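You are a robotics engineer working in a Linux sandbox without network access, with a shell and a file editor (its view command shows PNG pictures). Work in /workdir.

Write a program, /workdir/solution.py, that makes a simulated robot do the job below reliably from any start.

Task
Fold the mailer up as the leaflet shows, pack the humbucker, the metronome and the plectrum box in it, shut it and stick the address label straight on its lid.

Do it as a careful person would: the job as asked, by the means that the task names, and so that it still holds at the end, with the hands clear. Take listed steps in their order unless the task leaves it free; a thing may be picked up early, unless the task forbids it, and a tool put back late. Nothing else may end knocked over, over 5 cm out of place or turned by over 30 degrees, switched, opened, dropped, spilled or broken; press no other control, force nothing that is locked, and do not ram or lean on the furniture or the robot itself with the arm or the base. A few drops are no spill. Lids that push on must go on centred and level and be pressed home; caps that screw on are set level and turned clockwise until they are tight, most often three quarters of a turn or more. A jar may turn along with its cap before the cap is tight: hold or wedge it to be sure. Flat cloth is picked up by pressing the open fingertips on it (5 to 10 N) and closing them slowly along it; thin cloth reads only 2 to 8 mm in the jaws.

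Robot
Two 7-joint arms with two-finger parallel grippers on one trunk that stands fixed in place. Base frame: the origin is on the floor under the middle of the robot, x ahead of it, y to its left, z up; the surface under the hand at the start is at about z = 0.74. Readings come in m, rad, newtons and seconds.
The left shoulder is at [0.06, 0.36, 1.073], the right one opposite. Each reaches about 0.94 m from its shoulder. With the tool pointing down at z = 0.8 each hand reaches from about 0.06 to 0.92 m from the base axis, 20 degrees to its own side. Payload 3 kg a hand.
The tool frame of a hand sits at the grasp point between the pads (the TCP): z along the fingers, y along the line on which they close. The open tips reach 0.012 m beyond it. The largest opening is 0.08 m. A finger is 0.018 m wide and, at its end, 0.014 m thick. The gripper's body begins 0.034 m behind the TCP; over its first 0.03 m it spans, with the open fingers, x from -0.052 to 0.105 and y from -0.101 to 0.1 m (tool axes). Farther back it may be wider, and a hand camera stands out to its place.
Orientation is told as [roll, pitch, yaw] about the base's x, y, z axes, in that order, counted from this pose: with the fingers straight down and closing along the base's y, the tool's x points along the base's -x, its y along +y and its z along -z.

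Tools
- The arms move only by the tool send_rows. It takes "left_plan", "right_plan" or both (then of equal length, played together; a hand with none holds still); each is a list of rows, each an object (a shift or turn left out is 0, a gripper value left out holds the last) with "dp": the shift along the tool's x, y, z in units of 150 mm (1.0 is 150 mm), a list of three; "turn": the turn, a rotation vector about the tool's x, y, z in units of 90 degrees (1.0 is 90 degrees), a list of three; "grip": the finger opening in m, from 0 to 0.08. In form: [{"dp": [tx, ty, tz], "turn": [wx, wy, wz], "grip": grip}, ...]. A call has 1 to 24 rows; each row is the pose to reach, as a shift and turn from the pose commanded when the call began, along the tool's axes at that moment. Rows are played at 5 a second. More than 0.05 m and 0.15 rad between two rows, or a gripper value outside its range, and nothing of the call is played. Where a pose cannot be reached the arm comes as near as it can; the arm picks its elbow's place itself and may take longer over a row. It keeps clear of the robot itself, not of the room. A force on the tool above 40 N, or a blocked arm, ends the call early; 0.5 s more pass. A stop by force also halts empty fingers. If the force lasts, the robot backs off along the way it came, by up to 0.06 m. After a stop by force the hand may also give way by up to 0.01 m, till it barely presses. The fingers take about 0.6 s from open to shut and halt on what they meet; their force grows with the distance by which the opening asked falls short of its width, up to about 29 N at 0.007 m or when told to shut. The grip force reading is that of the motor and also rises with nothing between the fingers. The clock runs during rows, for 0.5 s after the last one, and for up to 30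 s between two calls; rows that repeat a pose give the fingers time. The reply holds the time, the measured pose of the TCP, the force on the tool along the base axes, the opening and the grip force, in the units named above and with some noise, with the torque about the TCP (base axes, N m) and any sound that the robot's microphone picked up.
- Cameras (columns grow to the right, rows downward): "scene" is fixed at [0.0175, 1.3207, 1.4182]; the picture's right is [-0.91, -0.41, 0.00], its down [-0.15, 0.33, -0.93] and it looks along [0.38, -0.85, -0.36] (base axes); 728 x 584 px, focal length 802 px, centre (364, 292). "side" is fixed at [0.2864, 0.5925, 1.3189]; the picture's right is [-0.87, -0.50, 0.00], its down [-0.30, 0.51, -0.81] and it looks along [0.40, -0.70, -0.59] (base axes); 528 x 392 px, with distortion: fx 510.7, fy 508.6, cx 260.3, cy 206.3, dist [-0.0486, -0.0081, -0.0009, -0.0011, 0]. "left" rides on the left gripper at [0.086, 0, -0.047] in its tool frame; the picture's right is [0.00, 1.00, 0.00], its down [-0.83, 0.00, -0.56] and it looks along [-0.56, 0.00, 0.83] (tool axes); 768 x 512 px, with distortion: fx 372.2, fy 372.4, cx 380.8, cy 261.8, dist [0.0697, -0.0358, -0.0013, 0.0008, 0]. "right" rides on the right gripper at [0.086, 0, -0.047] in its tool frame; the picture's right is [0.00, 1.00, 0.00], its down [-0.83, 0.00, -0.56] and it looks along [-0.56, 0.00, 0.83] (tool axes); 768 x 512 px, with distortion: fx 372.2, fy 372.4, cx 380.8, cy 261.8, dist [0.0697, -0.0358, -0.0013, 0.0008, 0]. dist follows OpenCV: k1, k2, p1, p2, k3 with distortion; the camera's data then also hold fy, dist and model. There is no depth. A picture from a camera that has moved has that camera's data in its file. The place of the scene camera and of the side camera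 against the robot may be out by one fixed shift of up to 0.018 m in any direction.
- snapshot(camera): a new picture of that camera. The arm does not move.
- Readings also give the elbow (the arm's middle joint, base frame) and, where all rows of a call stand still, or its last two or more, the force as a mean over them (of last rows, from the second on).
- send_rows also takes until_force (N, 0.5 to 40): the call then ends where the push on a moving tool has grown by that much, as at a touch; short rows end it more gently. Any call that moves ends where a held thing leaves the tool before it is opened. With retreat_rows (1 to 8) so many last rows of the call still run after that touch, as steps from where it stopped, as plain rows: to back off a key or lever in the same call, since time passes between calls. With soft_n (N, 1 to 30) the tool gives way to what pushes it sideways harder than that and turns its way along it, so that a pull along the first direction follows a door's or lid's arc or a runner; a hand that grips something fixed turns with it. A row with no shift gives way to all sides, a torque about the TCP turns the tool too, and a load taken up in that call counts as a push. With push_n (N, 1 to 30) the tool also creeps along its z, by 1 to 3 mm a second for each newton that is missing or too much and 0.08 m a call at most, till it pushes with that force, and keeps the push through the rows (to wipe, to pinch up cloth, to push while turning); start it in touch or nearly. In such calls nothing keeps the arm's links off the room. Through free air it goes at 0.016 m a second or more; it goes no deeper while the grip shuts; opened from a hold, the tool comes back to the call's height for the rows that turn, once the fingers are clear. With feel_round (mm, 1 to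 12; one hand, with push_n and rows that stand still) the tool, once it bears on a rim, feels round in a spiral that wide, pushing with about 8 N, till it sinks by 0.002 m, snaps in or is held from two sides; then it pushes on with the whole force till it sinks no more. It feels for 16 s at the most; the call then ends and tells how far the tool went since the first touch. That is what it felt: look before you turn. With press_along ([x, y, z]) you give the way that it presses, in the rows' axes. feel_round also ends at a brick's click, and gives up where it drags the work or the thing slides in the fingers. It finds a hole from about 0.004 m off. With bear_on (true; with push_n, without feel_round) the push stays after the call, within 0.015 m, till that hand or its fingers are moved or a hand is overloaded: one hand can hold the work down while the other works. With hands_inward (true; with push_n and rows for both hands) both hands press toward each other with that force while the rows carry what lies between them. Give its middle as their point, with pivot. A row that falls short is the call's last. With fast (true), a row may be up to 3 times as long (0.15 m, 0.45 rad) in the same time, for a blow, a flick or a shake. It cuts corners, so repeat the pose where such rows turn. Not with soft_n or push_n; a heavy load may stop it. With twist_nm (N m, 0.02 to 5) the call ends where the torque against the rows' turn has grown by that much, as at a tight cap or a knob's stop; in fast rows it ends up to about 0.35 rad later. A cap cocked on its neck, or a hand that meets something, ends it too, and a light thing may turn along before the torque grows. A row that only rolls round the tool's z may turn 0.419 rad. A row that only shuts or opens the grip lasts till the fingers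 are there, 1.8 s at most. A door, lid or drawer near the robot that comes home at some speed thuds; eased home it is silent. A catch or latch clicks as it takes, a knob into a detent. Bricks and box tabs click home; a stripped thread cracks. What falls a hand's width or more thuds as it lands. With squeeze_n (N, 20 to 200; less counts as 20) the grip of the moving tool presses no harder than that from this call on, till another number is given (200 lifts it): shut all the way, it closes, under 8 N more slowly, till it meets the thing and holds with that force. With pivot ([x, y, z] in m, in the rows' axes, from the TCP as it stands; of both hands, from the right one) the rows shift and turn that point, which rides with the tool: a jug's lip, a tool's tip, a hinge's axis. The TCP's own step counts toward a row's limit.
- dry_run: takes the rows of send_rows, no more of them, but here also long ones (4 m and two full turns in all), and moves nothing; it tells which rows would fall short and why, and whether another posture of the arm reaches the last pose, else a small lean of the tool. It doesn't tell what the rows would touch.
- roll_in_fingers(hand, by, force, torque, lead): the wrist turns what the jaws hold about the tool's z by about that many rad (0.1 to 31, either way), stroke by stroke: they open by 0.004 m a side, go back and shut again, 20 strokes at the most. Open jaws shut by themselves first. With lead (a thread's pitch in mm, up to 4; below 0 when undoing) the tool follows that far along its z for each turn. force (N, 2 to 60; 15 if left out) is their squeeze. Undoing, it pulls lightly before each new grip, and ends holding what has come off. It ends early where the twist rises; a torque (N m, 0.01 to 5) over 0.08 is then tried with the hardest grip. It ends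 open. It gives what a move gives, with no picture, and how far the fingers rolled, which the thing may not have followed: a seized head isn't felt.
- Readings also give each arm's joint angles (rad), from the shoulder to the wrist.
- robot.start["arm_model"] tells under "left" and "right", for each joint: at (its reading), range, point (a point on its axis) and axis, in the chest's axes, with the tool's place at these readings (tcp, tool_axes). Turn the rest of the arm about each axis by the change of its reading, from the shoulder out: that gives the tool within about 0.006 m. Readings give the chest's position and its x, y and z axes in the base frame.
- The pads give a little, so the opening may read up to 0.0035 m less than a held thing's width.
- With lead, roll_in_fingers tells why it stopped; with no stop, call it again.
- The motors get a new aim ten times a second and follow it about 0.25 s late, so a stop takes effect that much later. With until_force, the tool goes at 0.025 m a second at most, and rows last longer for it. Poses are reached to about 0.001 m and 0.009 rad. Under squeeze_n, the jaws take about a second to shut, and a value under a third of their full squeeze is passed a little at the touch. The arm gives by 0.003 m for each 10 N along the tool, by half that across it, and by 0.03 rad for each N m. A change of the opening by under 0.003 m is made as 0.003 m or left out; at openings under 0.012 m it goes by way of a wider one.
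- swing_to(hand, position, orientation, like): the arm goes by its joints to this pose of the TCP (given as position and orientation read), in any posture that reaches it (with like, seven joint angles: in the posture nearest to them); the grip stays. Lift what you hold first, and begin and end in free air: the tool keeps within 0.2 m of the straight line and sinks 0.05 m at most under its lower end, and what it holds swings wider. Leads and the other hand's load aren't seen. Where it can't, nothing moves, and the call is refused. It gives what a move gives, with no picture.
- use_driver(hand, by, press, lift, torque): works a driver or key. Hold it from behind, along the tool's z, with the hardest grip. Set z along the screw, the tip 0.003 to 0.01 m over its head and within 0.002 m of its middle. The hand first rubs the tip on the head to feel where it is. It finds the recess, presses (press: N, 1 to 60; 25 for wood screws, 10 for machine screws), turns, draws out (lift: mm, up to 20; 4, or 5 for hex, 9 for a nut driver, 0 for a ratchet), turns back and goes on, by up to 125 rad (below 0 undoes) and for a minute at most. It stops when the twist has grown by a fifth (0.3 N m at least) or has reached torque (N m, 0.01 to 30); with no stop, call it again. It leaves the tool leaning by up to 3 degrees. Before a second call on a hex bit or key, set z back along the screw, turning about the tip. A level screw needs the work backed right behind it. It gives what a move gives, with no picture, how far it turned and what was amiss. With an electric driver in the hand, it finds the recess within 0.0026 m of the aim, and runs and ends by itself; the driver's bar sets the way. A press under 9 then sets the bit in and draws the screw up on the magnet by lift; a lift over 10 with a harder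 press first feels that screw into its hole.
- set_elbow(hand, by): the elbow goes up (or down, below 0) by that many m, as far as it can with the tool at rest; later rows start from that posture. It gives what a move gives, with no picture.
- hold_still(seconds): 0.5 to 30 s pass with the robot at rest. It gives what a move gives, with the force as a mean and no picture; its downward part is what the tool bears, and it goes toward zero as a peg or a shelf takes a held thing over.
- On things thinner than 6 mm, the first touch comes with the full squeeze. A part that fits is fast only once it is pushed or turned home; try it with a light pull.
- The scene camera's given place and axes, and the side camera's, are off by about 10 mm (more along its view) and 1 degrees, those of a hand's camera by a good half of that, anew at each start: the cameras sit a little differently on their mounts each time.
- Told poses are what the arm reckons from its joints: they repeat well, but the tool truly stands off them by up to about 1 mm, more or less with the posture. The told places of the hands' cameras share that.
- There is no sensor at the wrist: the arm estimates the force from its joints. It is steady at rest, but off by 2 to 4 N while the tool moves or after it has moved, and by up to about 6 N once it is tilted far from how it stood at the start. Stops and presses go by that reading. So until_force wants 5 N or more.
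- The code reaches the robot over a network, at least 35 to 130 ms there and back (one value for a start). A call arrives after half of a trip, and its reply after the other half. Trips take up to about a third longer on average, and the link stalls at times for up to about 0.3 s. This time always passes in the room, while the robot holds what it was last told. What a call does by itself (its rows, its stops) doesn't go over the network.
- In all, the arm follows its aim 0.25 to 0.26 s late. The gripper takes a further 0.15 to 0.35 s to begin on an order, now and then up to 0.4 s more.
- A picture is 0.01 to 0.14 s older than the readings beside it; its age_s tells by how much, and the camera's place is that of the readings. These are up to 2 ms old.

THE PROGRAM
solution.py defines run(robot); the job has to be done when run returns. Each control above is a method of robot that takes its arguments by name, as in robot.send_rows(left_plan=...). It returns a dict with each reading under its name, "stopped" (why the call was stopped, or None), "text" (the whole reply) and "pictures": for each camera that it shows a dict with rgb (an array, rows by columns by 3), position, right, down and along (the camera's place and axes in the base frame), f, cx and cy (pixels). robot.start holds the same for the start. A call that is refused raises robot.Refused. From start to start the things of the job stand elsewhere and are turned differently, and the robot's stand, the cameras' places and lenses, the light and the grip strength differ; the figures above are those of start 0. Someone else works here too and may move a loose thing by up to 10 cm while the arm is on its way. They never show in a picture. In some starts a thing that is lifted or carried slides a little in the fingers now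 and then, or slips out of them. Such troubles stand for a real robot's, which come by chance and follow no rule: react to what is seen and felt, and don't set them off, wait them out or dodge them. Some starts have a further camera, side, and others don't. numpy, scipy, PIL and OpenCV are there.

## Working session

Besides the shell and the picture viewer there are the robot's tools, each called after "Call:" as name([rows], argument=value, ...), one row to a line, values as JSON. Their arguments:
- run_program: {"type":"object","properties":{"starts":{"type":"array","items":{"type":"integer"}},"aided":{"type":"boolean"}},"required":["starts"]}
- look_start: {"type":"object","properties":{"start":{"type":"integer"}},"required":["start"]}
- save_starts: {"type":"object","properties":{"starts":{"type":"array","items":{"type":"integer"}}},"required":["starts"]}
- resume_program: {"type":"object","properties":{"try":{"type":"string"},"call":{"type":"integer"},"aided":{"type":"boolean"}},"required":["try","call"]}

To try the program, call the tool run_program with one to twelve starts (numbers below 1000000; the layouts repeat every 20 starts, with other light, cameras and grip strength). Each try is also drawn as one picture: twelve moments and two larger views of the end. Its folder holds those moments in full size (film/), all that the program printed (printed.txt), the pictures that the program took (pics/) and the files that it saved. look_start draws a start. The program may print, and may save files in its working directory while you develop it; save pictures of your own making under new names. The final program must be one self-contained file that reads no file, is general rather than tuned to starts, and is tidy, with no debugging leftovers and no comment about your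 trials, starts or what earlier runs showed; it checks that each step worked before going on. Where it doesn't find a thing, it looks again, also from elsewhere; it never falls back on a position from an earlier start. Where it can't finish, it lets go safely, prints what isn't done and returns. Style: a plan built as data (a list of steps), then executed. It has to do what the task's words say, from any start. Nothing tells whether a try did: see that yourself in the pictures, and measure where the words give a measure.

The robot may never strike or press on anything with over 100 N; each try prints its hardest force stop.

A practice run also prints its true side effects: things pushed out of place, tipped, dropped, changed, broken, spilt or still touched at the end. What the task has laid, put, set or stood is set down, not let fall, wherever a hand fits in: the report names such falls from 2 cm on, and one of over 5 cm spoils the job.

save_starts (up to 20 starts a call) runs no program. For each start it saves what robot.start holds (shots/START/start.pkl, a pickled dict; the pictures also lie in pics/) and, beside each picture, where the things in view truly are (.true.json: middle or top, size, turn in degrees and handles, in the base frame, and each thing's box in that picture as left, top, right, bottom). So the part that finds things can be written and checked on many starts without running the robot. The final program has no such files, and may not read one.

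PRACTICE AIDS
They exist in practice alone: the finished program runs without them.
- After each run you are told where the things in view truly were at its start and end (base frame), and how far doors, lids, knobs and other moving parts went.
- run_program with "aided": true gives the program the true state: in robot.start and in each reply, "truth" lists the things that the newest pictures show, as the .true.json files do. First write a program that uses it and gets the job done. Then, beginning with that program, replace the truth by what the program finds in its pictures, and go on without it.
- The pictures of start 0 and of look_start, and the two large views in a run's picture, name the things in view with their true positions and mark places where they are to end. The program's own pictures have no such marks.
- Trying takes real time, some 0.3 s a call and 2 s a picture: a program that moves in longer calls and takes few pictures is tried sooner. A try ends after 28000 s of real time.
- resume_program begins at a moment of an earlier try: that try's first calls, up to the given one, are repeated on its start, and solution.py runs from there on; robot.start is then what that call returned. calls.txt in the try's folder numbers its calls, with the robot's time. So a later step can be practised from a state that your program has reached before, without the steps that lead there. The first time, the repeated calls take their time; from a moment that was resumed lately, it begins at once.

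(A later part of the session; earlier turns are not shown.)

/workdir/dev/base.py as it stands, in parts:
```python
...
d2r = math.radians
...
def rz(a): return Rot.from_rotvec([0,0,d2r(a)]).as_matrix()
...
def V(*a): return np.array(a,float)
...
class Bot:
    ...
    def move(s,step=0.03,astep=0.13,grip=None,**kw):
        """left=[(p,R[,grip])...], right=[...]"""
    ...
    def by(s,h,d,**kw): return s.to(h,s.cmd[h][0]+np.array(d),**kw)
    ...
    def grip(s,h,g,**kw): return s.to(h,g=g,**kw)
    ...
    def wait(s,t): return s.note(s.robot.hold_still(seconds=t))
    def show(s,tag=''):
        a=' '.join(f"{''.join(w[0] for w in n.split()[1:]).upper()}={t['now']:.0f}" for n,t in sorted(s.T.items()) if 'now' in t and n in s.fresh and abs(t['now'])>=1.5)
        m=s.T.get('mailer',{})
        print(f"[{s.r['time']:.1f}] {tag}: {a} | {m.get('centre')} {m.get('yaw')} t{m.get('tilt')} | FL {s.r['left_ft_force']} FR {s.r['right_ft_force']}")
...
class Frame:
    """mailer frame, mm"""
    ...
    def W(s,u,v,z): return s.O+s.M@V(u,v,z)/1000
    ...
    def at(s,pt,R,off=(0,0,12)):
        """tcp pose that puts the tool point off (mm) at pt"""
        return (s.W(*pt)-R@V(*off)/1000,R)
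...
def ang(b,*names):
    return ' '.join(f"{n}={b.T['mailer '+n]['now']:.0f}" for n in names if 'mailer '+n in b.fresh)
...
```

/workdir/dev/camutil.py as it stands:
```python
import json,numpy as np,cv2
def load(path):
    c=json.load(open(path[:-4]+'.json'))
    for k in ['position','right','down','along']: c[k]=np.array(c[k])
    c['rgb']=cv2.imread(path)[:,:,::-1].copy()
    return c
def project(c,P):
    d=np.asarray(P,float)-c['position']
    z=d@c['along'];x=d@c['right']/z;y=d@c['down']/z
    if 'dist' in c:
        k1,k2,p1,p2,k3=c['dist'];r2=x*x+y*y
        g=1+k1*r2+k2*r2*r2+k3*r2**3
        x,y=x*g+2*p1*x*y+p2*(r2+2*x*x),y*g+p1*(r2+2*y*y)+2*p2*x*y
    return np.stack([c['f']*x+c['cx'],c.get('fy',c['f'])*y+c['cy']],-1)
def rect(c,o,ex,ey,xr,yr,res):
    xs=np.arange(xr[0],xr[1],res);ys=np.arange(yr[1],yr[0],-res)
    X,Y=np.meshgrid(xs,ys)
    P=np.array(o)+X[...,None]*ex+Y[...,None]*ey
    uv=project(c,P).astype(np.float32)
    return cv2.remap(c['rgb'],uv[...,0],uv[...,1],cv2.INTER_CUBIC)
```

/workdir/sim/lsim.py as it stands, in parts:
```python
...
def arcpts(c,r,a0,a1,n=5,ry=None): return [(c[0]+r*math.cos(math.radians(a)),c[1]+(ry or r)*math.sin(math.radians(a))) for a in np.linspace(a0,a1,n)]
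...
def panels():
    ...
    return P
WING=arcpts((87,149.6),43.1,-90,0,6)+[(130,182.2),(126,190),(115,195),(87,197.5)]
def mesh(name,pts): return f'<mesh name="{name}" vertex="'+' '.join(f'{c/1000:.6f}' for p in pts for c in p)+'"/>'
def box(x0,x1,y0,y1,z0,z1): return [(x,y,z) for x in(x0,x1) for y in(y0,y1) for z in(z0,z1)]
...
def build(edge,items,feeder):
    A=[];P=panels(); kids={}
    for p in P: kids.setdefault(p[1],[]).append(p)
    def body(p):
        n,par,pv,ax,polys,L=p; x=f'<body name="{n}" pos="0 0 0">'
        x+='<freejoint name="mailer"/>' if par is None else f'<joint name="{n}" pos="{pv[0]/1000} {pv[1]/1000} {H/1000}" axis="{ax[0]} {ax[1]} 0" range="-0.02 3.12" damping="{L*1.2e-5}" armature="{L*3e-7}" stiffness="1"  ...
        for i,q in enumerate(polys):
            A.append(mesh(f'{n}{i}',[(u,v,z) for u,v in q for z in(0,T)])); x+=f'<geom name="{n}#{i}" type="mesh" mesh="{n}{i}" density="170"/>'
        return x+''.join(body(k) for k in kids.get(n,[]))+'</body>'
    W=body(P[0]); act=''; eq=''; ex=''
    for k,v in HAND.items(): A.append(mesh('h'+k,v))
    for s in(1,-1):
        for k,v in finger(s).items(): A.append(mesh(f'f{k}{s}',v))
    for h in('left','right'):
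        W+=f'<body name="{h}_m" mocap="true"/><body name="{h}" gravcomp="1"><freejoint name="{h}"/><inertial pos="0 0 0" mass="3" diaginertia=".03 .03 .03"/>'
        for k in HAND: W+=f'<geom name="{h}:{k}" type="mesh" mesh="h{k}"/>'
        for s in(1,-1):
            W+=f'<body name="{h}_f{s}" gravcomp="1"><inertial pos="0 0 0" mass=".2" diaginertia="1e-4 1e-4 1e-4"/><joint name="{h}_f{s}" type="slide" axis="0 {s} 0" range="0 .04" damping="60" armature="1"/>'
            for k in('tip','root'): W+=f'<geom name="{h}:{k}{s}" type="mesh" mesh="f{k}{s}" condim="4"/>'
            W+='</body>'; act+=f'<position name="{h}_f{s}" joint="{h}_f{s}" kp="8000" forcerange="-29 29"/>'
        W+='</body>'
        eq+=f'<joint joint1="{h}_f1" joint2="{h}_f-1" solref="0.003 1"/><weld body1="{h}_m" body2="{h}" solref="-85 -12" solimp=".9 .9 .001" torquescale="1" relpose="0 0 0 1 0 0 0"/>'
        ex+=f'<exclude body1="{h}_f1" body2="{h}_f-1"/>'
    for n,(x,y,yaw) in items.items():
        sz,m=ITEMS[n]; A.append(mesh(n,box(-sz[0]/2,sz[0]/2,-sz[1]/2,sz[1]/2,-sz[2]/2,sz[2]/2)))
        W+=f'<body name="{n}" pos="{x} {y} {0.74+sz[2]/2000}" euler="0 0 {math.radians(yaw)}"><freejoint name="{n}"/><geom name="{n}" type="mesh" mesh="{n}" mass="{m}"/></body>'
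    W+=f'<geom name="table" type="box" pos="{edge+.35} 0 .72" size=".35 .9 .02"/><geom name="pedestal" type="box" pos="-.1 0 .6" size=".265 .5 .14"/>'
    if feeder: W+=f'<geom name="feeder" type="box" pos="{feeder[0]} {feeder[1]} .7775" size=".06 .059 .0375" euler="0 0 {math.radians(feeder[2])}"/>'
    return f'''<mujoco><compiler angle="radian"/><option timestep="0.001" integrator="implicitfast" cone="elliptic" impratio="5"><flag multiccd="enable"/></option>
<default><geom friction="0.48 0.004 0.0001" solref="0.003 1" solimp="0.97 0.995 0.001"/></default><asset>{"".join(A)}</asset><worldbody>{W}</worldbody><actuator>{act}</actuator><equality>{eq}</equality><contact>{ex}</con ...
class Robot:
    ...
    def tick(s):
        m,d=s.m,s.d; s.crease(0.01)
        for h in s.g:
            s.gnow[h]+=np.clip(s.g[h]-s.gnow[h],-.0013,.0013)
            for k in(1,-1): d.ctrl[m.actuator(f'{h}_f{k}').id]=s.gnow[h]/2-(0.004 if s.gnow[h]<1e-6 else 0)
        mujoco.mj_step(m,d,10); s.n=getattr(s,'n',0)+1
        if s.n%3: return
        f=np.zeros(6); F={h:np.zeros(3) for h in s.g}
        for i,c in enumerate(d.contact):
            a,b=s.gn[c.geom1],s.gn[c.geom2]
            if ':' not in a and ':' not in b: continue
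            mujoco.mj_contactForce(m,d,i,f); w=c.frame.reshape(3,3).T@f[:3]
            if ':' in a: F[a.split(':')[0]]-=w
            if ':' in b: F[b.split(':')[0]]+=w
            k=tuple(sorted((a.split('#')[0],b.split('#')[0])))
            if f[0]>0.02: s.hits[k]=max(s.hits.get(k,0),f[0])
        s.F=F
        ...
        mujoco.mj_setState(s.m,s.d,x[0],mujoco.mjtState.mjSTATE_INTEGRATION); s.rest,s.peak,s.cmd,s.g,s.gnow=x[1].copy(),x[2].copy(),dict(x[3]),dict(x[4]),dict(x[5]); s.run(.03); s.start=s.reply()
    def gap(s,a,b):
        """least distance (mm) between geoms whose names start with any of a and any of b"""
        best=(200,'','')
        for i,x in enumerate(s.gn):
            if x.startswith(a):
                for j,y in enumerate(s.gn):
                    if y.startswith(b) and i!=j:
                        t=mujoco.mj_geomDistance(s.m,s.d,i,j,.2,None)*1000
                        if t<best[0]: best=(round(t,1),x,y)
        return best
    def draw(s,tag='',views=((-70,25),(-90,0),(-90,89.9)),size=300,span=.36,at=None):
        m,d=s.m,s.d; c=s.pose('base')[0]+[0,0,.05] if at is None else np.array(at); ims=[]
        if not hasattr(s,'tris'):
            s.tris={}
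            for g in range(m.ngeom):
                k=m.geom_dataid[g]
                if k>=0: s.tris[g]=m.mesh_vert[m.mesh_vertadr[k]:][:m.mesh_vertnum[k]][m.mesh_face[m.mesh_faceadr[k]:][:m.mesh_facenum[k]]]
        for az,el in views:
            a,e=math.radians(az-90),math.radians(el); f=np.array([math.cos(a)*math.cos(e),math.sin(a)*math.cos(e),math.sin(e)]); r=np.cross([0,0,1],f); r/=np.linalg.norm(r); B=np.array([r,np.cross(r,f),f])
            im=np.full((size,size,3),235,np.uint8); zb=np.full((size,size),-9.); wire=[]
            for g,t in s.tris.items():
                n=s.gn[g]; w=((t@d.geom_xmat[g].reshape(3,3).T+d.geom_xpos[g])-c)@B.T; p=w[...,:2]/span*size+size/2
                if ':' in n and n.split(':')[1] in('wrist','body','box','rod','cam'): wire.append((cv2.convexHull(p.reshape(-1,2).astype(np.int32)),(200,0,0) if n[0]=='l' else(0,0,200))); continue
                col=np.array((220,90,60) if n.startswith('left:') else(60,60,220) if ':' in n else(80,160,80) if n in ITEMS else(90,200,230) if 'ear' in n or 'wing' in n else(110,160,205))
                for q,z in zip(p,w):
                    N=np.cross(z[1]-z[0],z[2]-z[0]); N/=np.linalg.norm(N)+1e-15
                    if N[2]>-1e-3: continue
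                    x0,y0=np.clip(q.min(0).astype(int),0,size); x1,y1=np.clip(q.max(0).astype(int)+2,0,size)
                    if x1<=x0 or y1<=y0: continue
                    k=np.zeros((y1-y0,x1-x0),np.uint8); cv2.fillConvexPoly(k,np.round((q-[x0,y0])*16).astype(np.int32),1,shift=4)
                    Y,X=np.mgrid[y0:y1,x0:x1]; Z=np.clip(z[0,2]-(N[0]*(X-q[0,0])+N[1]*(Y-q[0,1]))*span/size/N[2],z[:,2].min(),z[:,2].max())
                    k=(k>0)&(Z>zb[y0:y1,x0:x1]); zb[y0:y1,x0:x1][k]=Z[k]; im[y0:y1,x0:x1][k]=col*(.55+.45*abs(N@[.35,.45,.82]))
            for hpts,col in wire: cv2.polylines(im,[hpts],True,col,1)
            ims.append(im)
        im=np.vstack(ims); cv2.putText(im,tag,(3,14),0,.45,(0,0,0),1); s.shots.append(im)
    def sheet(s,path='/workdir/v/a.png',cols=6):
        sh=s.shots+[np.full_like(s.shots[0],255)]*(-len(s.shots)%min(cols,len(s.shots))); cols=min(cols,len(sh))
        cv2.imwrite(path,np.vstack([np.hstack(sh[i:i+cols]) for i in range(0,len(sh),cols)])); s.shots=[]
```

```bash
cd /workdir && python3 - <<'E'
import sys; sys.path[:0]=['dev','sim']
from camutil import *; import lsim,math
a=math.radians(-91.45); ex=np.array([math.cos(a),math.sin(a),0]); ey=np.array([-math.sin(a),math.cos(a),0])
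ims=[]
for f in ['003_start1/pics/005_right.png','003_start1/pics/008_right.png']:
    c=load('runs/'+f); print(c['position'])
    im=rect(c,[0.521,-0.018,0.7428],ex,ey,(-0.02,0.23),(-0.12,0.27),0.0005)[:,:,::-1].copy()
    for p in lsim.panels():
        for q in p[4]:
            cv2.polylines(im,[np.array([((u+20)*2,(270-v)*2) for u,v in q]).round().astype(np.int32)],True,(0,0,255),1)
    ims.append(im)
cv2.imwrite('v/a.png',np.hstack(ims))
E
```

```text
[ 0.7058 -0.1204  1.0123]
[0.706  0.0405 1.012 ]
```

View /workdir/v/a.png

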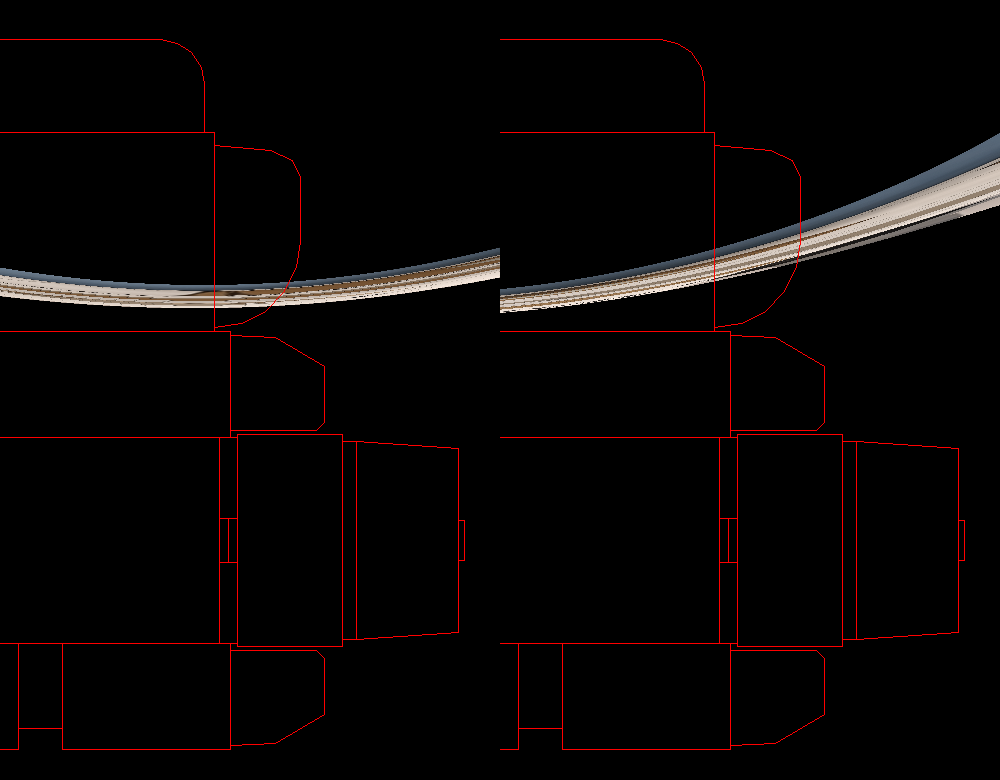

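```bash
cd /workdir && python3 - <<'E'
import sys,glob; sys.path[:0]=['dev','sim']
from camutil import *; import lsim,math
a=math.radians(-91.45); ex=np.array([math.cos(a),math.sin(a),0]); ey=np.array([-math.sin(a),math.cos(a),0])
ims=[]
for f in sorted(glob.glob('runs/00[23]_start1/pics/*t.png')):
    c=load(f); hit=c['position']+c['along']*(0.74-c['position'][2])/c['along'][2]
    ok=c['along'][2]<-0.7 and np.hypot(hit[0]-0.6,hit[1]+0.08)<0.13
    print(f,c['position'],hit.round(2),ok)
    if not ok or len(ims)>=2: continue
    im=rect(c,[0.521,-0.018,0.7428],ex,ey,(-0.02,0.23),(-0.12,0.27),0.0005)[:,:,::-1].copy()
    for p in lsim.panels():
        for q in p[4]:
            cv2.polylines(im,[np.array([((u+20)*2,(270-v)*2) for u,v in q]).round().astype(np.int32)],True,(0,0,255),1)
    ims.append(im)
cv2.imwrite('v/a.png',np.hstack(ims))
E
```

```text
runs/002_start1/pics/000_left.png [0.4706 0.3924 1.033 ] [0.67 0.39 0.74] False
runs/002_start1/pics/000_right.png [ 0.5177 -0.1823  1.1025] [ 0.76 -0.18  0.74] False
runs/002_start1/pics/003_right.png [ 0.5851 -0.08    0.9463] [ 1.02 -0.08  0.74] False
runs/002_start1/pics/006_right.png [ 0.6759 -0.0795  0.8361] [ 0.54 -0.08  0.74] False
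runs/002_start1/pics/008_right.png [ 0.6753 -0.0802  0.9164] [ 0.42 -0.08  0.74] False
runs/002_start1/pics/011_right.png [5.7550e-01 1.0000e-04 1.0843e+00] [0.58 0.   0.74] True
runs/003_start1/pics/000_left.png [0.4706 0.3924 1.033 ] [0.67 0.39 0.74] False
runs/003_start1/pics/000_right.png [ 0.5177 -0.1823  1.1025] [ 0.76 -0.18  0.74] False
runs/003_start1/pics/003_right.png [ 0.6653 -0.0793  0.8655] [ 0.88 -0.08  0.74] False
runs/003_start1/pics/005_right.png [ 0.7058 -0.1204  1.0123] [ 1.09 -0.12  0.74] False
runs/003_start1/pics/008_right.png [0.706  0.0405 1.012 ] [1.08 0.04 0.74] False
runs/003_start1/pics/010_right.png [ 0.5557 -0.1198  0.8843] [ 0.56 -0.12  0.74] True
runs/003_start1/pics/012_right.png [ 0.6758 -0.08    0.8701] [ 0.71 -0.08  0.74] True
runs/003_start1/pics/015_right.png [ 0.5056 -0.1204  0.8842] [ 0.51 -0.12  0.74] True
runs/003_start1/pics/020_left.png [0.5506 0.2962 0.9113] [ 0.55 -0.32  0.74] False
runs/003_start1/pics/024_left.png [0.5505 0.2961 0.9114] [ 0.55 -0.32  0.74] False
runs/003_start1/pics/028_left.png [0.5505 0.2963 0.9113] [ 0.55 -0.32  0.74] False
runs/003_start1/pics/029_right.png [ 0.5493 -0.0836  0.9446] [0.55 0.05 0.74] False
```

View /workdir/v/a.png

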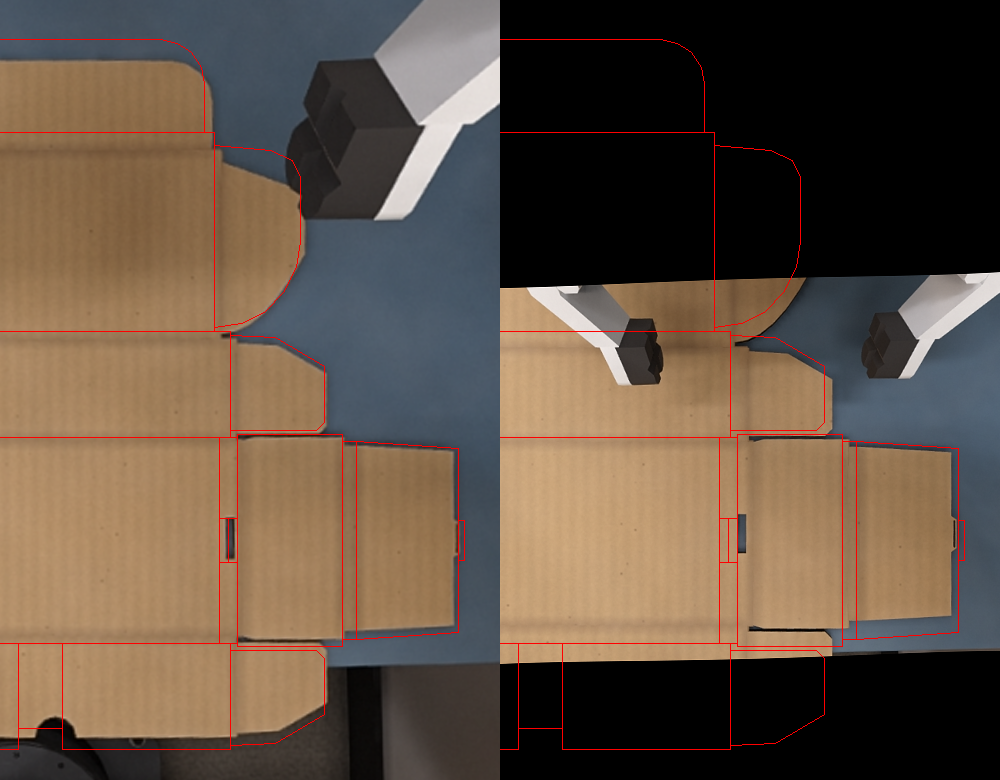

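```bash
cd /workdir && python3 - <<'E'
s=open('sim/lsim.py').read()
s=s.replace("WING=arcpts((87,149.6),43.1,-90,0,6)+[(130,182.2),(126,190),(115,195),(87,197.5)]","WING=[(87,106.5),(97,108.5),(108,115),(119,126),(126,138),(130,149.6),(130,182.2),(87,197.5)]")
s=s.replace('timestep="0.001"','timestep="0.002"').replace('mujoco.mj_step(m,d,10)','mujoco.mj_step(m,d,5)').replace('solref="0.003 1"','solref="0.004 1"')
s=s.replace("    def gap(s,a,b):","""    def still(s,ang={},**hands):
        for n,a in ang.items(): s.d.qpos[s.q[s.names.index(n)]]=math.radians(a)
        for h,(p,R,g) in hands.items():
            a=s.m.joint(h).qposadr[0]; s.d.qpos[a:a+7]=[*p,*Rot.from_matrix(R).as_quat(scalar_first=True)]
            for k in(1,-1): s.d.qpos[s.m.joint(f'{h}_f{k}').qposadr[0]]=g/2
        mujoco.mj_kinematics(s.m,s.d)
    def gap(s,a,b):""")
open('sim/lsim.py','w').write(s)
E
cat > sim/t1.py <<'E'
import sys,time; sys.path.insert(0,'/workdir/sim'); import lsim
exec(open('/workdir/dev/base.py').read())
from scipy.optimize import minimize
r=lsim.Robot((0.53,0,-90),edge=0.2,rest={'back wall':80,'front wall':88,'lid':5,'right front ear':85}); F=Frame(V(.53,0,.74),rz(-90))
Rh=F.R(180,15,180); r.still(left=F.at((-68,-51.5,28),Rh)+(0.003,))
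TIP=np.array([(x,y,z) for x in(-9,9) for y in(40,54) for z in(12,)],float)
def earframe(phi,wall=80):
    w=d2r(wall); p=d2r(phi); up=V(0,math.cos(w),math.sin(w)); inn=V(0,-math.sin(w),math.cos(w))
    d=V(math.cos(p),0,0)+inn*math.sin(p); n=V(math.sin(p),0,0)-inn*math.cos(p)
    return V(95,51.5,1.4),d,up,n
def pose(phi,cam,lean,to,rr,h):
    R=F.R(cam,lean,to); o,d,up,n=earframe(phi); c=(TIP-[0,47,12])@(F.M.T@R).T
    return F.at(o+d*rr+up*h+n*(1.4-(c@n).min()),R,(0,47,12))
OB=('lid','back wall','front wall','right lid','right front ear','right outer','right inner','table','base','left:')
def ev(phi,*a):
    r.still({'right back ear':phi},right=pose(phi,*a)+(0.08,))
    return min(r.gap(('right:',),OB),r.gap(('right:body','right:box','right:cam','right:rod','right:tip-1','right:root-1'),('right back ear',)))
if __name__=='__main__':
  for phi in [0,20,40,60,90,120,160]:
    res=[]
    for cam in (-180,-160,-140,-120,-100,-80):
        best=(-99,)
        for lean in (0,15,30,45,55):
            for to in ((0,-30,-60,-90) if lean else (0,)):
                g=ev(phi,cam,lean,to,32,24)
                if g[0]>best[0]: best=(g[0],lean,to,g[1][6:],g[2][:12])
        res.append((cam,best))
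    print(phi); [print('   ',x) for x in res]
E
time python3 sim/t1.py
```

```text
0
    (-180, (0.0, 30, 0, 'body', 'base#1'))
    (-160, (-1.3, 30, 0, 'tip-1', 'right inner '))
    (-140, (-13.9, 30, 0, 'tip-1', 'right inner '))
    (-120, (-20.2, 45, -90, 'cam', 'table'))
    (-100, (-10.1, 30, -90, 'body', 'lid#0'))
    (-80, (-2.1, 30, -90, 'body', 'right lid wi'))
20
    (-180, (0.0, 30, 0, 'body', 'table'))
    (-160, (-2.6, 30, 0, 'body', 'right lid wi'))
    (-140, (-13.8, 30, 0, 'tip-1', 'right inner '))
    (-120, (-10.3, 30, -90, 'body', 'right lid wi'))
    (-100, (0.7, 30, -90, 'body', 'lid#0'))
    (-80, (0.0, 30, -60, 'wrist', 'table'))
40
    (-180, (0.0, 30, 0, 'box', 'right inner '))
    (-160, (-4.1, 45, 0, 'tip-1', 'right inner '))
    (-140, (-14.2, 30, -90, 'tip-1', 'table'))
    (-120, (-4.5, 30, -90, 'tip-1', 'right inner '))
    (-100, (0.0, 30, -90, 'root-1', 'table'))
    (-80, (9.7, 30, -90, 'body', 'right front '))
60
    (-180, (0.0, 45, 0, 'tip1', 'right outer '))
    (-160, (-3.5, 45, 0, 'body', 'right lid wi'))
    (-140, (-14.0, 30, -90, 'tip-1', 'right inner '))
    (-120, (-3.2, 30, -90, 'tip-1', 'right inner '))
    (-100, (0.0, 15, -60, 'body', 'right inner '))
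    (-80, (0.0, 15, -30, 'body', 'table'))
90
    (-180, (0.0, 55, 0, 'body', 'table'))
    (-160, (-6.6, 15, -90, 'body', 'right lid wi'))
    (-140, (-5.4, 15, -90, 'body', 'right lid wi'))
    (-120, (0.0, 15, -60, 'box', 'table'))
    (-100, (0.0, 15, -30, 'body', 'right back e'))
    (-80, (1.6, 15, -90, 'box', 'right lid wi'))
120
    (-180, (0.0, 15, -90, 'cam', 'left:wrist'))
    (-160, (-4.7, 15, -90, 'body', 'right lid wi'))
    (-140, (-4.2, 15, -90, 'body', 'lid#0'))
    (-120, (0.0, 15, -60, 'wrist', 'right inner '))
    (-100, (0.3, 15, 0, 'body', 'lid#0'))
    (-80, (0.0, 15, -90, 'body', 'right inner '))
160
    (-180, (-12.2, 15, -90, 'body', 'right lid wi'))
    (-160, (-20.0, 15, -90, 'body', 'lid#0'))
    (-140, (-17.0, 15, -90, 'body', 'lid#0'))
    (-120, (-5.7, 30, -90, 'body', 'right front '))
    (-100, (0.0, 15, -90, 'body', 'lid#0'))
    (-80, (0.0, 30, -90, 'box', 'lid#0'))
real	0m0.908s
user	0m0.960s
sys	0m0.089s
```

```bash
cd /workdir && python3 - <<'E'
s=open('sim/lsim.py').read()
a=s.index("    def gap(s,a,b):"); b=s.index("    def draw(")
s=s[:a]+'''    def hull(s,g):
        if not hasattr(s,'hulls'): s.hulls={}
        if g not in s.hulls:
            m=s.m; k=m.geom_dataid[g]
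            v=m.mesh_vert[m.mesh_vertadr[k]:][:m.mesh_vertnum[k]].astype(float) if k>=0 else np.array(box(-1,1,-1,1,-1,1))*m.geom_size[g]
            from scipy.spatial import ConvexHull
            c=ConvexHull(v); eq=c.equations[:,:3]; E=[v[x[i]]-v[x[(i+1)%3]] for j,x in enumerate(c.simplices) for i in range(3) if abs(eq[j]@eq[c.neighbors[j][(i+2)%3]])<.9999]
            def uniq(A):
                out=[]
                for a in A:
                    a=a/np.linalg.norm(a)
                    if all(abs(a@b)<.9995 for b in out): out.append(a)
                return np.array(out)
            s.hulls[g]=v,uniq(eq),uniq(E)
        v,N,E=s.hulls[g]; R=s.d.geom_xmat[g].reshape(3,3); return v@R.T+s.d.geom_xpos[g],N@R.T,E@R.T
    def gap(s,a,b,cap=30):
        """least separation (mm) between geoms whose names start with any of a and any of b"""
        best=(cap,'','')
        A=[(x,s.hull(i)) for i,x in enumerate(s.gn) if x.startswith(a)]; B=[(x,s.hull(i)) for i,x in enumerate(s.gn) if x.startswith(b)]
        lo=np.array([h[0].min(0) for _,h in B]); hi=np.array([h[0].max(0) for _,h in B])
        for x,(v,N,E) in A:
            near=np.maximum(lo-v.max(0),v.min(0)-hi).max(1)*1000
            for j in np.argsort(near):
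                if near[j]>=best[0]: break
                y,(w,M,G)=B[j]; C=np.cross(E[:,None],G[None]).reshape(-1,3); n=np.linalg.norm(C,axis=1); X=np.vstack([N,M,C[n>1e-3]/n[n>1e-3,None]])
                p,q=v@X.T,w@X.T; t=np.maximum(p.min(0)-q.max(0),q.min(0)-p.max(0)).max()*1000
                if t<best[0]: best=(round(float(t),1),x,y)
        return best
'''+s[b:]
open('sim/lsim.py','w').write(s)
E
cat > sim/t2.py <<'E'
exec(open('/workdir/sim/t1.py').read().split("if __name__")[0])
from scipy.optimize import minimize
for phi in [0,30,60,90,125,160]:
    print(phi)
    for cam in (-180,-150,-120,-90,-70,-50,-30,0,90):
        def f(x): 
            return -ev(phi,cam,math.hypot(*x[:2]),math.degrees(math.atan2(x[1],x[0])),32,24)[0]
        x0=min(([a,b] for a in (-10,10,30,50) for b in (-40,-25,-10,10,40)),key=f)
        x=minimize(f,x0,method='Nelder-Mead',options=dict(maxfev=40,initial_simplex=np.array(x0)+[[0,0],[6,0],[0,6]])).x
        l,t=math.hypot(*x),math.degrees(math.atan2(x[1],x[0])); g=ev(phi,cam,l,t,32,24)
        if g[0]>-3: print('    cam',cam,'lean %.0f to %.0f'%(l,t),g)
E
time python3 sim/t2.py
```

```text
0
    cam -180 lean 45 to 14 (16.1, 'right:tip1', 'table')
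    cam -150 lean 44 to 38 (16.2, 'right:tip1', 'table')
    cam -120 lean 44 to 63 (16.6, 'right:tip1', 'table')
    cam -90 lean 50 to 91 (16.6, 'right:body', 'lid#0')
    cam -70 lean 37 to -75 (5.9, 'right:cam', 'right inner wall#0')
    cam -50 lean 39 to -61 (8.5, 'right:cam', 'table')
    cam -30 lean 38 to -41 (9.0, 'right:cam', 'table')
    cam 0 lean 39 to -13 (9.5, 'right:body', 'right lid wing#0')
    cam 90 lean 51 to -50 (6.0, 'right:body', 'right inner wall#0')
30
    cam -180 lean 45 to 1 (16.9, 'right:tip1', 'right outer wall#0')
    cam -150 lean 52 to 31 (16.3, 'right:tip1', 'right outer wall#0')
    cam -120 lean 63 to 72 (14.8, 'right:body', 'right lid wing#0')
    cam -90 lean 32 to -87 (14.9, 'right:body', 'right lid wing#0')
    cam -70 lean 30 to -61 (13.3, 'right:body', 'right lid wing#0')
    cam -50 lean 33 to -46 (15.3, 'right:cam', 'right inner wall#1')
    cam -30 lean 34 to -24 (12.3, 'right:cam', 'table')
    cam 0 lean 50 to -49 (8.1, 'right:body', 'right inner wall#0')
    cam 90 lean 45 to -37 (13.2, 'right:body', 'right lid wing#0')
60
    cam -180 lean 56 to 4 (18.4, 'right:tip1', 'right outer wall#0')
    cam -150 lean 67 to 43 (11.3, 'right:body', 'right lid wing#0')
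    cam -120 lean 34 to -109 (9.4, 'right:body', 'lid#0')
    cam -90 lean 22 to -86 (19.0, 'right:tip1', 'back wall#0')
    cam -70 lean 25 to -55 (14.4, 'right:tip-1', 'table')
    cam -50 lean 34 to -36 (10.6, 'right:tip-1', 'table')
    cam -30 lean 42 to -45 (11.4, 'right:cam', 'table')
    cam 0 lean 52 to -35 (12.6, 'right:body', 'right inner wall#0')
    cam 90 lean 46 to -17 (15.2, 'right:rod', 'right lid wing#0')
90
    cam -180 lean 67 to 15 (11.5, 'right:body', 'table')
    cam -150 lean 25 to -116 (1.2, 'right:body', 'right lid wing#0')
    cam -120 lean 25 to -104 (11.2, 'right:body', 'lid#0')
    cam -90 lean 23 to -113 (15.7, 'right:root1', 'right front ear#0')
    cam -70 lean 29 to -53 (11.3, 'right:box', 'right lid wing#0')
    cam -50 lean 36 to -37 (7.8, 'right:body', 'right front ear#0')
    cam -30 lean 43 to -41 (5.9, 'right:cam', 'right inner wall#1')
    cam 0 lean 58 to -34 (5.6, 'right:cam', 'right inner wall#0')
    cam 90 lean 53 to -4 (11.2, 'right:rod', 'right lid wing#0')
125
    cam -180 lean 16 to -90 (1.6, 'right:body', 'right lid wing#0')
    cam -150 lean 21 to -115 (-1.4, 'right:body', 'front wall#1')
    cam -120 lean 24 to -112 (7.5, 'right:body', 'lid#0')
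    cam -90 lean 39 to -145 (18.4, 'right:tip1', 'right front ear#0')
    cam -70 lean 27 to -101 (7.3, 'right:body', 'front wall#1')
    cam -50 lean 40 to -42 (-0.9, 'right:body', 'right front ear#0')
    cam 90 lean 45 to -55 (-0.5, 'right:body', 'right front ear#0')
160
    cam -120 lean 41 to -131 (2.2, 'right:body', 'lid#0')
    cam -90 lean 33 to -129 (12.5, 'right:tip1', 'back wall#0')
    cam -70 lean 37 to -86 (7.9, 'right:box', 'right lid wing#0')
real	0m4.378s
user	0m4.507s
sys	0m0.044s
```

```bash
cd /workdir && cat > sim/t2.py <<'E'
exec(open('/workdir/sim/t1.py').read().split("if __name__")[0])
from scipy.optimize import minimize
def place(phi,R,rr,h,off):
    o,d,up,n=earframe(phi); return F.at(o+d*rr+up*h+n*off,R,(0,47,12))+(0.08,)
def contact(phi,R,rr,h):
    off=45
    for i in range(12):
        r.still({'right back ear':phi},right=place(phi,R,rr,h,off)); g=r.gap(('right:tip1','right:root1'),('right back ear',),60)[0]
        if g<0.3: return off
        off-=g
        if off<-5: return -5
    return off
def ev2(phi,cam,a,b,rr,h):
    R=F.R(cam,math.hypot(a,b),math.degrees(math.atan2(b,a))); o=contact(phi,R,rr,h)
    loss=o-contact(phi,R,rr+4,h+4)
    r.still({'right back ear':phi},right=place(phi,R,rr,h,o))
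    g=min(r.gap(('right:',),OB),r.gap(('right:body','right:box','right:cam','right:rod','right:tip-1','right:root-1'),('right back ear',)))
    return g[0]-3*max(0,loss-6)-(50 if o<0 else 0),g,round(o,1),round(loss,1)
for phi in [0,30,60,100,160]:
    print(phi)
    for cam in (-90,-70,-50,-30,0):
        f=lambda x:-ev2(phi,cam,*x)[0]
        x0=min(([a,b,rr,h] for a in (-10,10,30) for b in (-40,-25,-10) for rr,h in((32,24),(38,22),(25,36),(34,32))),key=f)
        x=minimize(f,x0,method='Nelder-Mead',options=dict(maxfev=90,initial_simplex=np.array(x0)+np.vstack([np.zeros(4),np.eye(4)*5]))).x
        e=ev2(phi,cam,*x)
        print('    cam',cam,'lean %.0f to %.0f r %.0f h %.0f'%(math.hypot(*x[:2]),math.degrees(math.atan2(x[1],x[0])),x[2],x[3]),e[1:])
E
time python3 sim/t2.py
```

```text
0
    cam -90 lean 45 to -64 r 30 h 48 ((-0.1, 'right:cam', 'right inner wall#0'), 15.0, 6.1)
    cam -70 lean 44 to -63 r 40 h 43 ((5.2, 'right:body', 'right lid wing#0'), 15.5, 6.0)
    cam -50 lean 44 to -56 r 44 h 40 ((11.7, 'right:body', 'right lid wing#0'), 14.9, 5.0)
    cam -30 lean 38 to -48 r 50 h 31 ((20.1, 'right:box', 'right lid wing#0'), 10.7, 4.6)
    cam 0 lean 36 to -18 r 41 h 22 ((13.5, 'right:tip1', 'right outer wall#0'), 15.3, 1.9)
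30
    cam -90 lean 33 to -82 r 49 h 31 ((21.6, 'right:body', 'right lid wing#0'), 12.9, 6.5)
    cam -70 lean 35 to -61 r 42 h 38 ((21.5, 'right:body', 'right lid wing#0'), 13.8, 5.2)
    cam -50 lean 31 to -47 r 49 h 30 ((26.0, 'right:tip1', 'right inner wall#0'), 9.1, 5.7)
    cam -30 lean 49 to -55 r 39 h 41 ((22.5, 'right:cam', 'table'), 10.3, 4.4)
    cam 0 lean 53 to -47 r 39 h 38 ((19.3, 'right:body', 'right inner wall#0'), 14.2, 5.4)
60
    cam -90 lean 20 to -82 r 42 h 34 ((25.2, 'right:tip1', 'back wall#0'), 12.8, 2.3)
    cam -70 lean 19 to -49 r 51 h 28 ((20.1, 'right:tip-1', 'right inner wall#0'), 7.9, 4.7)
    cam -50 lean 39 to -44 r 36 h 39 ((19.0, 'right:cam', 'right inner wall#0'), 10.0, 5.6)
    cam -30 lean 40 to -46 r 45 h 29 ((21.0, 'right:box', 'right lid wing#0'), 12.1, 5.5)
    cam 0 lean 54 to -35 r 40 h 33 ((20.4, 'right:cam', 'table'), 12.5, 5.2)
100
    cam -90 lean 31 to -102 r 31 h 41 ((23.9, 'right:tip1', 'right front ear#0'), 9.7, 5.7)
    cam -70 lean 39 to -63 r 26 h 43 ((19.4, 'right:box', 'right lid wing#0'), 9.1, 5.7)
    cam -50 lean 40 to -41 r 34 h 35 ((11.4, 'right:box', 'right lid wing#0'), 10.5, 5.9)
    cam -30 lean 44 to -38 r 39 h 26 ((4.7, 'right:body', 'front wall#1'), 10.1, 0.7)
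    cam 0 lean 70 to -38 r 16 h 57 ((6.4, 'right:body', 'right front ear#0'), 1.4, 2.9)
160
    cam -90 lean 33 to -126 r 43 h 28 ((16.2, 'right:tip1', 'back wall#0'), 11.2, 3.4)
    cam -70 lean 41 to -79 r 41 h 35 ((11.9, 'right:tip1', 'back wall#0'), 6.3, 4.9)
    cam -50 lean 54 to -62 r 20 h 45 ((4.1, 'right:tip1', 'lid#0'), 4.4, 2.1)
    cam -30 lean 51 to -99 r 14 h 52 ((2.3, 'right:root-1', 'right lid wing#0'), 4.9, 5.3)
    cam 0 lean 58 to -62 r 8 h 54 ((-3.2, 'right:tip1', 'right lid wing#0'), 0.6, 2.2)
real	0m11.710s
user	0m11.846s
sys	0m0.044s
```

```bash
cd /workdir && cat > dev/steps.py <<'E'
def cs(a): return V(math.cos(d2r(a)),math.sin(d2r(a)))
def blend(table,x):
    t=np.array(table,float); return [np.interp(x,t[:,0],c) for c in t[:,1:].T]
class Side:
    """box frame as seen from one of its ends: u counts towards that end"""
    def __init__(s,F,sign): s.F=F; s.s=sign; s.hand='right' if sign>0 else 'left'; s.other='left' if sign>0 else 'right'
    def R(s,cam,lean=0,to=0): return s.F.R(cam,lean,to) if s.s>0 else s.F.R(180-cam,lean,180-to)
    def at(s,pt,cam,lean=0,to=0,y=0,x=0,g=None,back=0):
        p=s.F.at((s.s*pt[0],pt[1],pt[2]),s.R(cam,lean,to),(x,s.s*y,12+back))
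        return p if g is None else p+(g/1000,)
def swivel(pose,c,w):
    Q=Rot.from_rotvec(w).as_matrix(); return (c+Q@(pose[0]-c),Q@pose[1])+tuple(pose[2:])
def pinch_pose(S,wall=90,g=None,back=0,h=27):
    p=S.at((-68,-51.5,1.4+h),180,15,180,g=g,back=back)
    return swivel(p,S.F.W(0,-51.5,1.4),S.F.M[:,0]*d2r(90-wall))
def front_ear(b,S,top=165,dwell=3):
    def at(a,off=0,z=27):
        d=cs(a); n=V(d[1],-d[0]); c=V(95,-51.5)+31*d+n*(1.4+off+7*abs(n[0])+9*abs(n[1]))
        return S.at((*c,z),-90,y=47,g=80)
    b.move(**{S.hand:[at(0,8,80),at(0,8)]+[at(a) for a in np.linspace(0,top,10)]})
    b.wait(dwell); b.show('front ear top')
    b.move(**{S.hand:[at(a) for a in np.linspace(top,80,4)[1:]]+[at(80,6,90)]}); b.show('front ear')
BACK_EAR=[(0,-30,36,-38,42,27,13),(30,-50,32,-50,40,28,13),(60,-75,26,-72,38,28,13),(100,-90,26,-95,36,28,13),(165,-90,30,-120,36,28,12)]
def back_ear(b,S,wall=80,top=160,dwell=3,draw=None):
    up=V(0,*cs(wall)); inn=V(0,*cs(wall+90))
    def at(a,extra=0,back=0):
        cam,lean,to,r,h,off=blend(BACK_EAR,a); c,s=cs(a)
        return S.at(V(95,51.5,1.4)+(V(c,0,0)+inn*s)*r+up*h+(V(s,0,0)-inn*c)*(off+extra),cam,lean,to,y=47,g=80,back=back)
    b.move(**{S.hand:[at(0,5,70),at(0,5)]}); draw and draw('be0')
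    for a0,a1 in((0,40),(40,100),(100,top)):
        b.move(**{S.hand:[at(a) for a in np.linspace(a0,a1,4)[1:]]}); draw and draw(f'be{a1}'); b.show(f'back ear {a1}')
    b.wait(dwell); b.show('back ear top')
    b.move(**{S.hand:[at(a) for a in np.linspace(top,80,4)[1:]]+[at(80,6,80)]}); b.show('back ear')
def roll_pose(S,a,fold,v=-20,g=None,extra=0,L=51,d=13):
    """a: outer wall, fold: the two upper creases together"""
    lean=float(np.interp(a,[20,70],[25,0])); t=a+fold
    top=V(98.3,1.4)+52.8*cs(a)+6.9*cs(a+fold/2); p=cs(t); n=V(p[1],-p[0]); ax=cs(90-lean); out=cs(-lean)
    if t<90-lean: c=top+L*p+1.4*n-d*ax+7*out
    else: c=top+(L-d)*p+1.4*n+7*out*float(np.clip(n@out*4,-1,1))
    c=c+extra*n
    if g is None: g=0 if fold<1 else max(0,min(56,fold*2,99.7-(c[0]+7)+np.interp(fold,[100,150],[14,0])))
    return S.at((c[0],v,c[1]),-90,lean,0,y=g/2+7,g=g)
def roll(b,S,draw=None):
    F=S.F; held=pinch_pose(S); pivot=F.W(-S.s*98.3,0,0)
    tipped=swivel(held,pivot,-S.s*F.M[:,1]*d2r(5.5))
    start=roll_pose(S,15,0); away=(start[0]+F.M@V(S.s*0.016,0,-0.004),)+start[1:]
    b.move(**{S.other:[tipped],S.hand:[(away[0]+V(0,0,0.08),)+away[1:]]}); b.show('tipped')
    b.move(**{S.hand:[away]}); draw and draw('under')
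    b.move(**{S.other:[tipped,tipped,held],S.hand:[roll_pose(S,a,0) for a in(15,22,30)]},step=0.008); b.show('lifted')
    b.move(**{S.hand:[roll_pose(S,a,0) for a in np.linspace(30,90,7)[1:]]}); b.show('up'); draw and draw('up')
    for f0,f1 in((0,60),(60,100),(100,140),(140,165),(165,180)):
        b.move(**{S.hand:[roll_pose(S,90,f) for f in np.linspace(f0,f1,5)[1:]]}); b.show(f'fold {f1}'); draw and draw(f'f{f1}')
    end=roll_pose(S,90,180)
    b.move(**{S.hand:[end[:2]+(0.03,)]}); b.show('open')
    b.by(S.hand,[0,0,0.08]); b.show('side done')
E
cat > sim/t3.py <<'E'
import sys,time; sys.path.insert(0,'/workdir/sim'); import lsim
exec(open('/workdir/dev/base.py').read()); exec(open('/workdir/dev/steps.py').read())
r=lsim.Robot((0.53,0,-90),edge=0.2,rest={'back wall':80,'front wall':74,'lid':5}); F=Frame(V(.53,0,.74),rz(-90)); b=Bot(r); t0=time.time()
S=Side(F,1)
b.move(left=[pinch_pose(S,80,30,60),pinch_pose(S,80,30)]); b.grip('left',0); b.move(left=[pinch_pose(S)]); b.show('pinched')
front_ear(b,S); back_ear(b,S,draw=r.draw); r.sheet('/workdir/v/b.png')
roll(b,S,r.draw)
print(time.time()-t0); r.sheet(cols=7)
E
python3 sim/t3.py
```

```text
[4.8] pinched: BW=79 FW=89 L=5 | [0.5299, 0.001, 0.7425] -90.0 t1 | FL [-0.5, -0.1, 0.5] FR [0.0, 0.0, 0.0]
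[9.8] front ear top: BW=79 FW=87 L=5 RFE=152 | [0.5269, 0.0012, 0.743] -92.2 t2 | FL [-3.1, 1.4, -0.8] FR [1.7, -1.0, 0.9]
[11.2] front ear: BW=79 FW=87 L=5 RFE=80 | [0.5304, 0.0031, 0.7433] -89.9 t2 | FL [-0.4, -0.1, 0.5] FR [0.0, 0.0, 0.0]
[15.5] back ear 40: BW=85 FW=87 L=5 RBE=32 RFE=80 | [0.5298, 0.0046, 0.7441] -90.1 t3 | FL [2.0, 1.5, 1.0] FR [0.4, -1.7, 0.5]
[17.2] back ear 100: BW=80 FW=86 L=5 RBE=84 RFE=80 | [0.5309, 0.007, 0.7442] -89.0 t3 | FL [-8.6, 5.6, -4.5] FR [0.7, -1.6, 0.2]
[18.0] back ear 160: BW=69 FW=86 L=4 RBE=135 RFE=80 | [0.5331, 0.0089, 0.7442] -87.7 t3 | FL [0.8, 0.7, 0.6] FR [-0.9, -1.6, -0.2]
[18.6] back ear top: BW=72 FW=86 L=5 RBE=135 RFE=80 | [0.5333, 0.0093, 0.7443] -87.7 t3 | FL [4.0, 0.1, 1.9] FR [-1.9, -1.2, -0.1]
[20.2] back ear: BW=79 FW=86 L=5 RBE=70 RFE=80 | [0.5303, 0.0073, 0.7446] -90.0 t3 | FL [4.0, -2.0, 2.7] FR [0.0, 0.0, 0.0]
[21.5] tipped: BW=79 FW=85 L=5 RBE=70 RFE=80 | [0.53, 0.0101, 0.7481] -90.2 t5 | FL [5.8, -2.8, 4.1] FR [0.0, 0.0, 0.0]
[24.2] lifted: BW=79 FW=86 L=5 RBE=70 RFE=80 | [0.5301, 0.0086, 0.7449] -90.1 t3 | FL [-5.2, 0.0, -2.0] FR [0.0, 0.0, 0.0]
[25.6] up: BW=79 FW=85 L=5 RBE=70 RFE=80 | [0.5298, 0.009, 0.7451] -90.1 t4 | FL [-5.0, -0.2, -1.8] FR [0.0, 0.0, 0.0]
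[26.7] fold 60: BW=79 FW=86 L=5 RBE=70 RFE=80 | [0.5304, 0.0093, 0.7453] -90.0 t4 | FL [4.9, -2.8, 3.9] FR [0.0, 0.0, 0.0]
[27.7] fold 100: BW=79 FW=86 L=5 RBE=70 RFE=80 | [0.5301, 0.0094, 0.7454] -90.2 t4 | FL [6.2, -3.9, 4.2] FR [0.0, 0.0, 0.0]
[28.8] fold 140: BW=79 FW=86 L=5 RBE=70 RFE=80 | [0.5303, 0.0099, 0.7461] -90.0 t4 | FL [5.3, 0.5, 3.0] FR [0.0, 0.0, 0.0]
[29.8] fold 165: BW=79 FW=85 L=5 RBE=70 RFE=80 | [0.5299, 0.0102, 0.7457] -90.0 t5 | FL [-3.4, -0.2, -1.8] FR [0.0, 0.0, 0.0]
[30.9] fold 180: BW=79 FW=85 L=5 RBE=70 RFE=74 | [0.5296, 0.0101, 0.7457] -90.3 t5 | FL [0.7, -1.0, 1.0] FR [0.3, 0.5, -0.2]
[31.4] open: BW=79 FW=86 L=5 RBE=70 RFE=80 | [0.5304, 0.0109, 0.7457] -89.6 t5 | FL [5.5, 2.4, 2.0] FR [0.0, 0.0, 0.0]
[32.3] side done: BW=79 FW=85 L=5 RBE=70 RFE=80 | [0.5299, 0.0107, 0.746] -90.1 t5 | FL [-5.9, -0.1, -2.6] FR [0.0, 0.0, 0.0]
4.033672094345093
```

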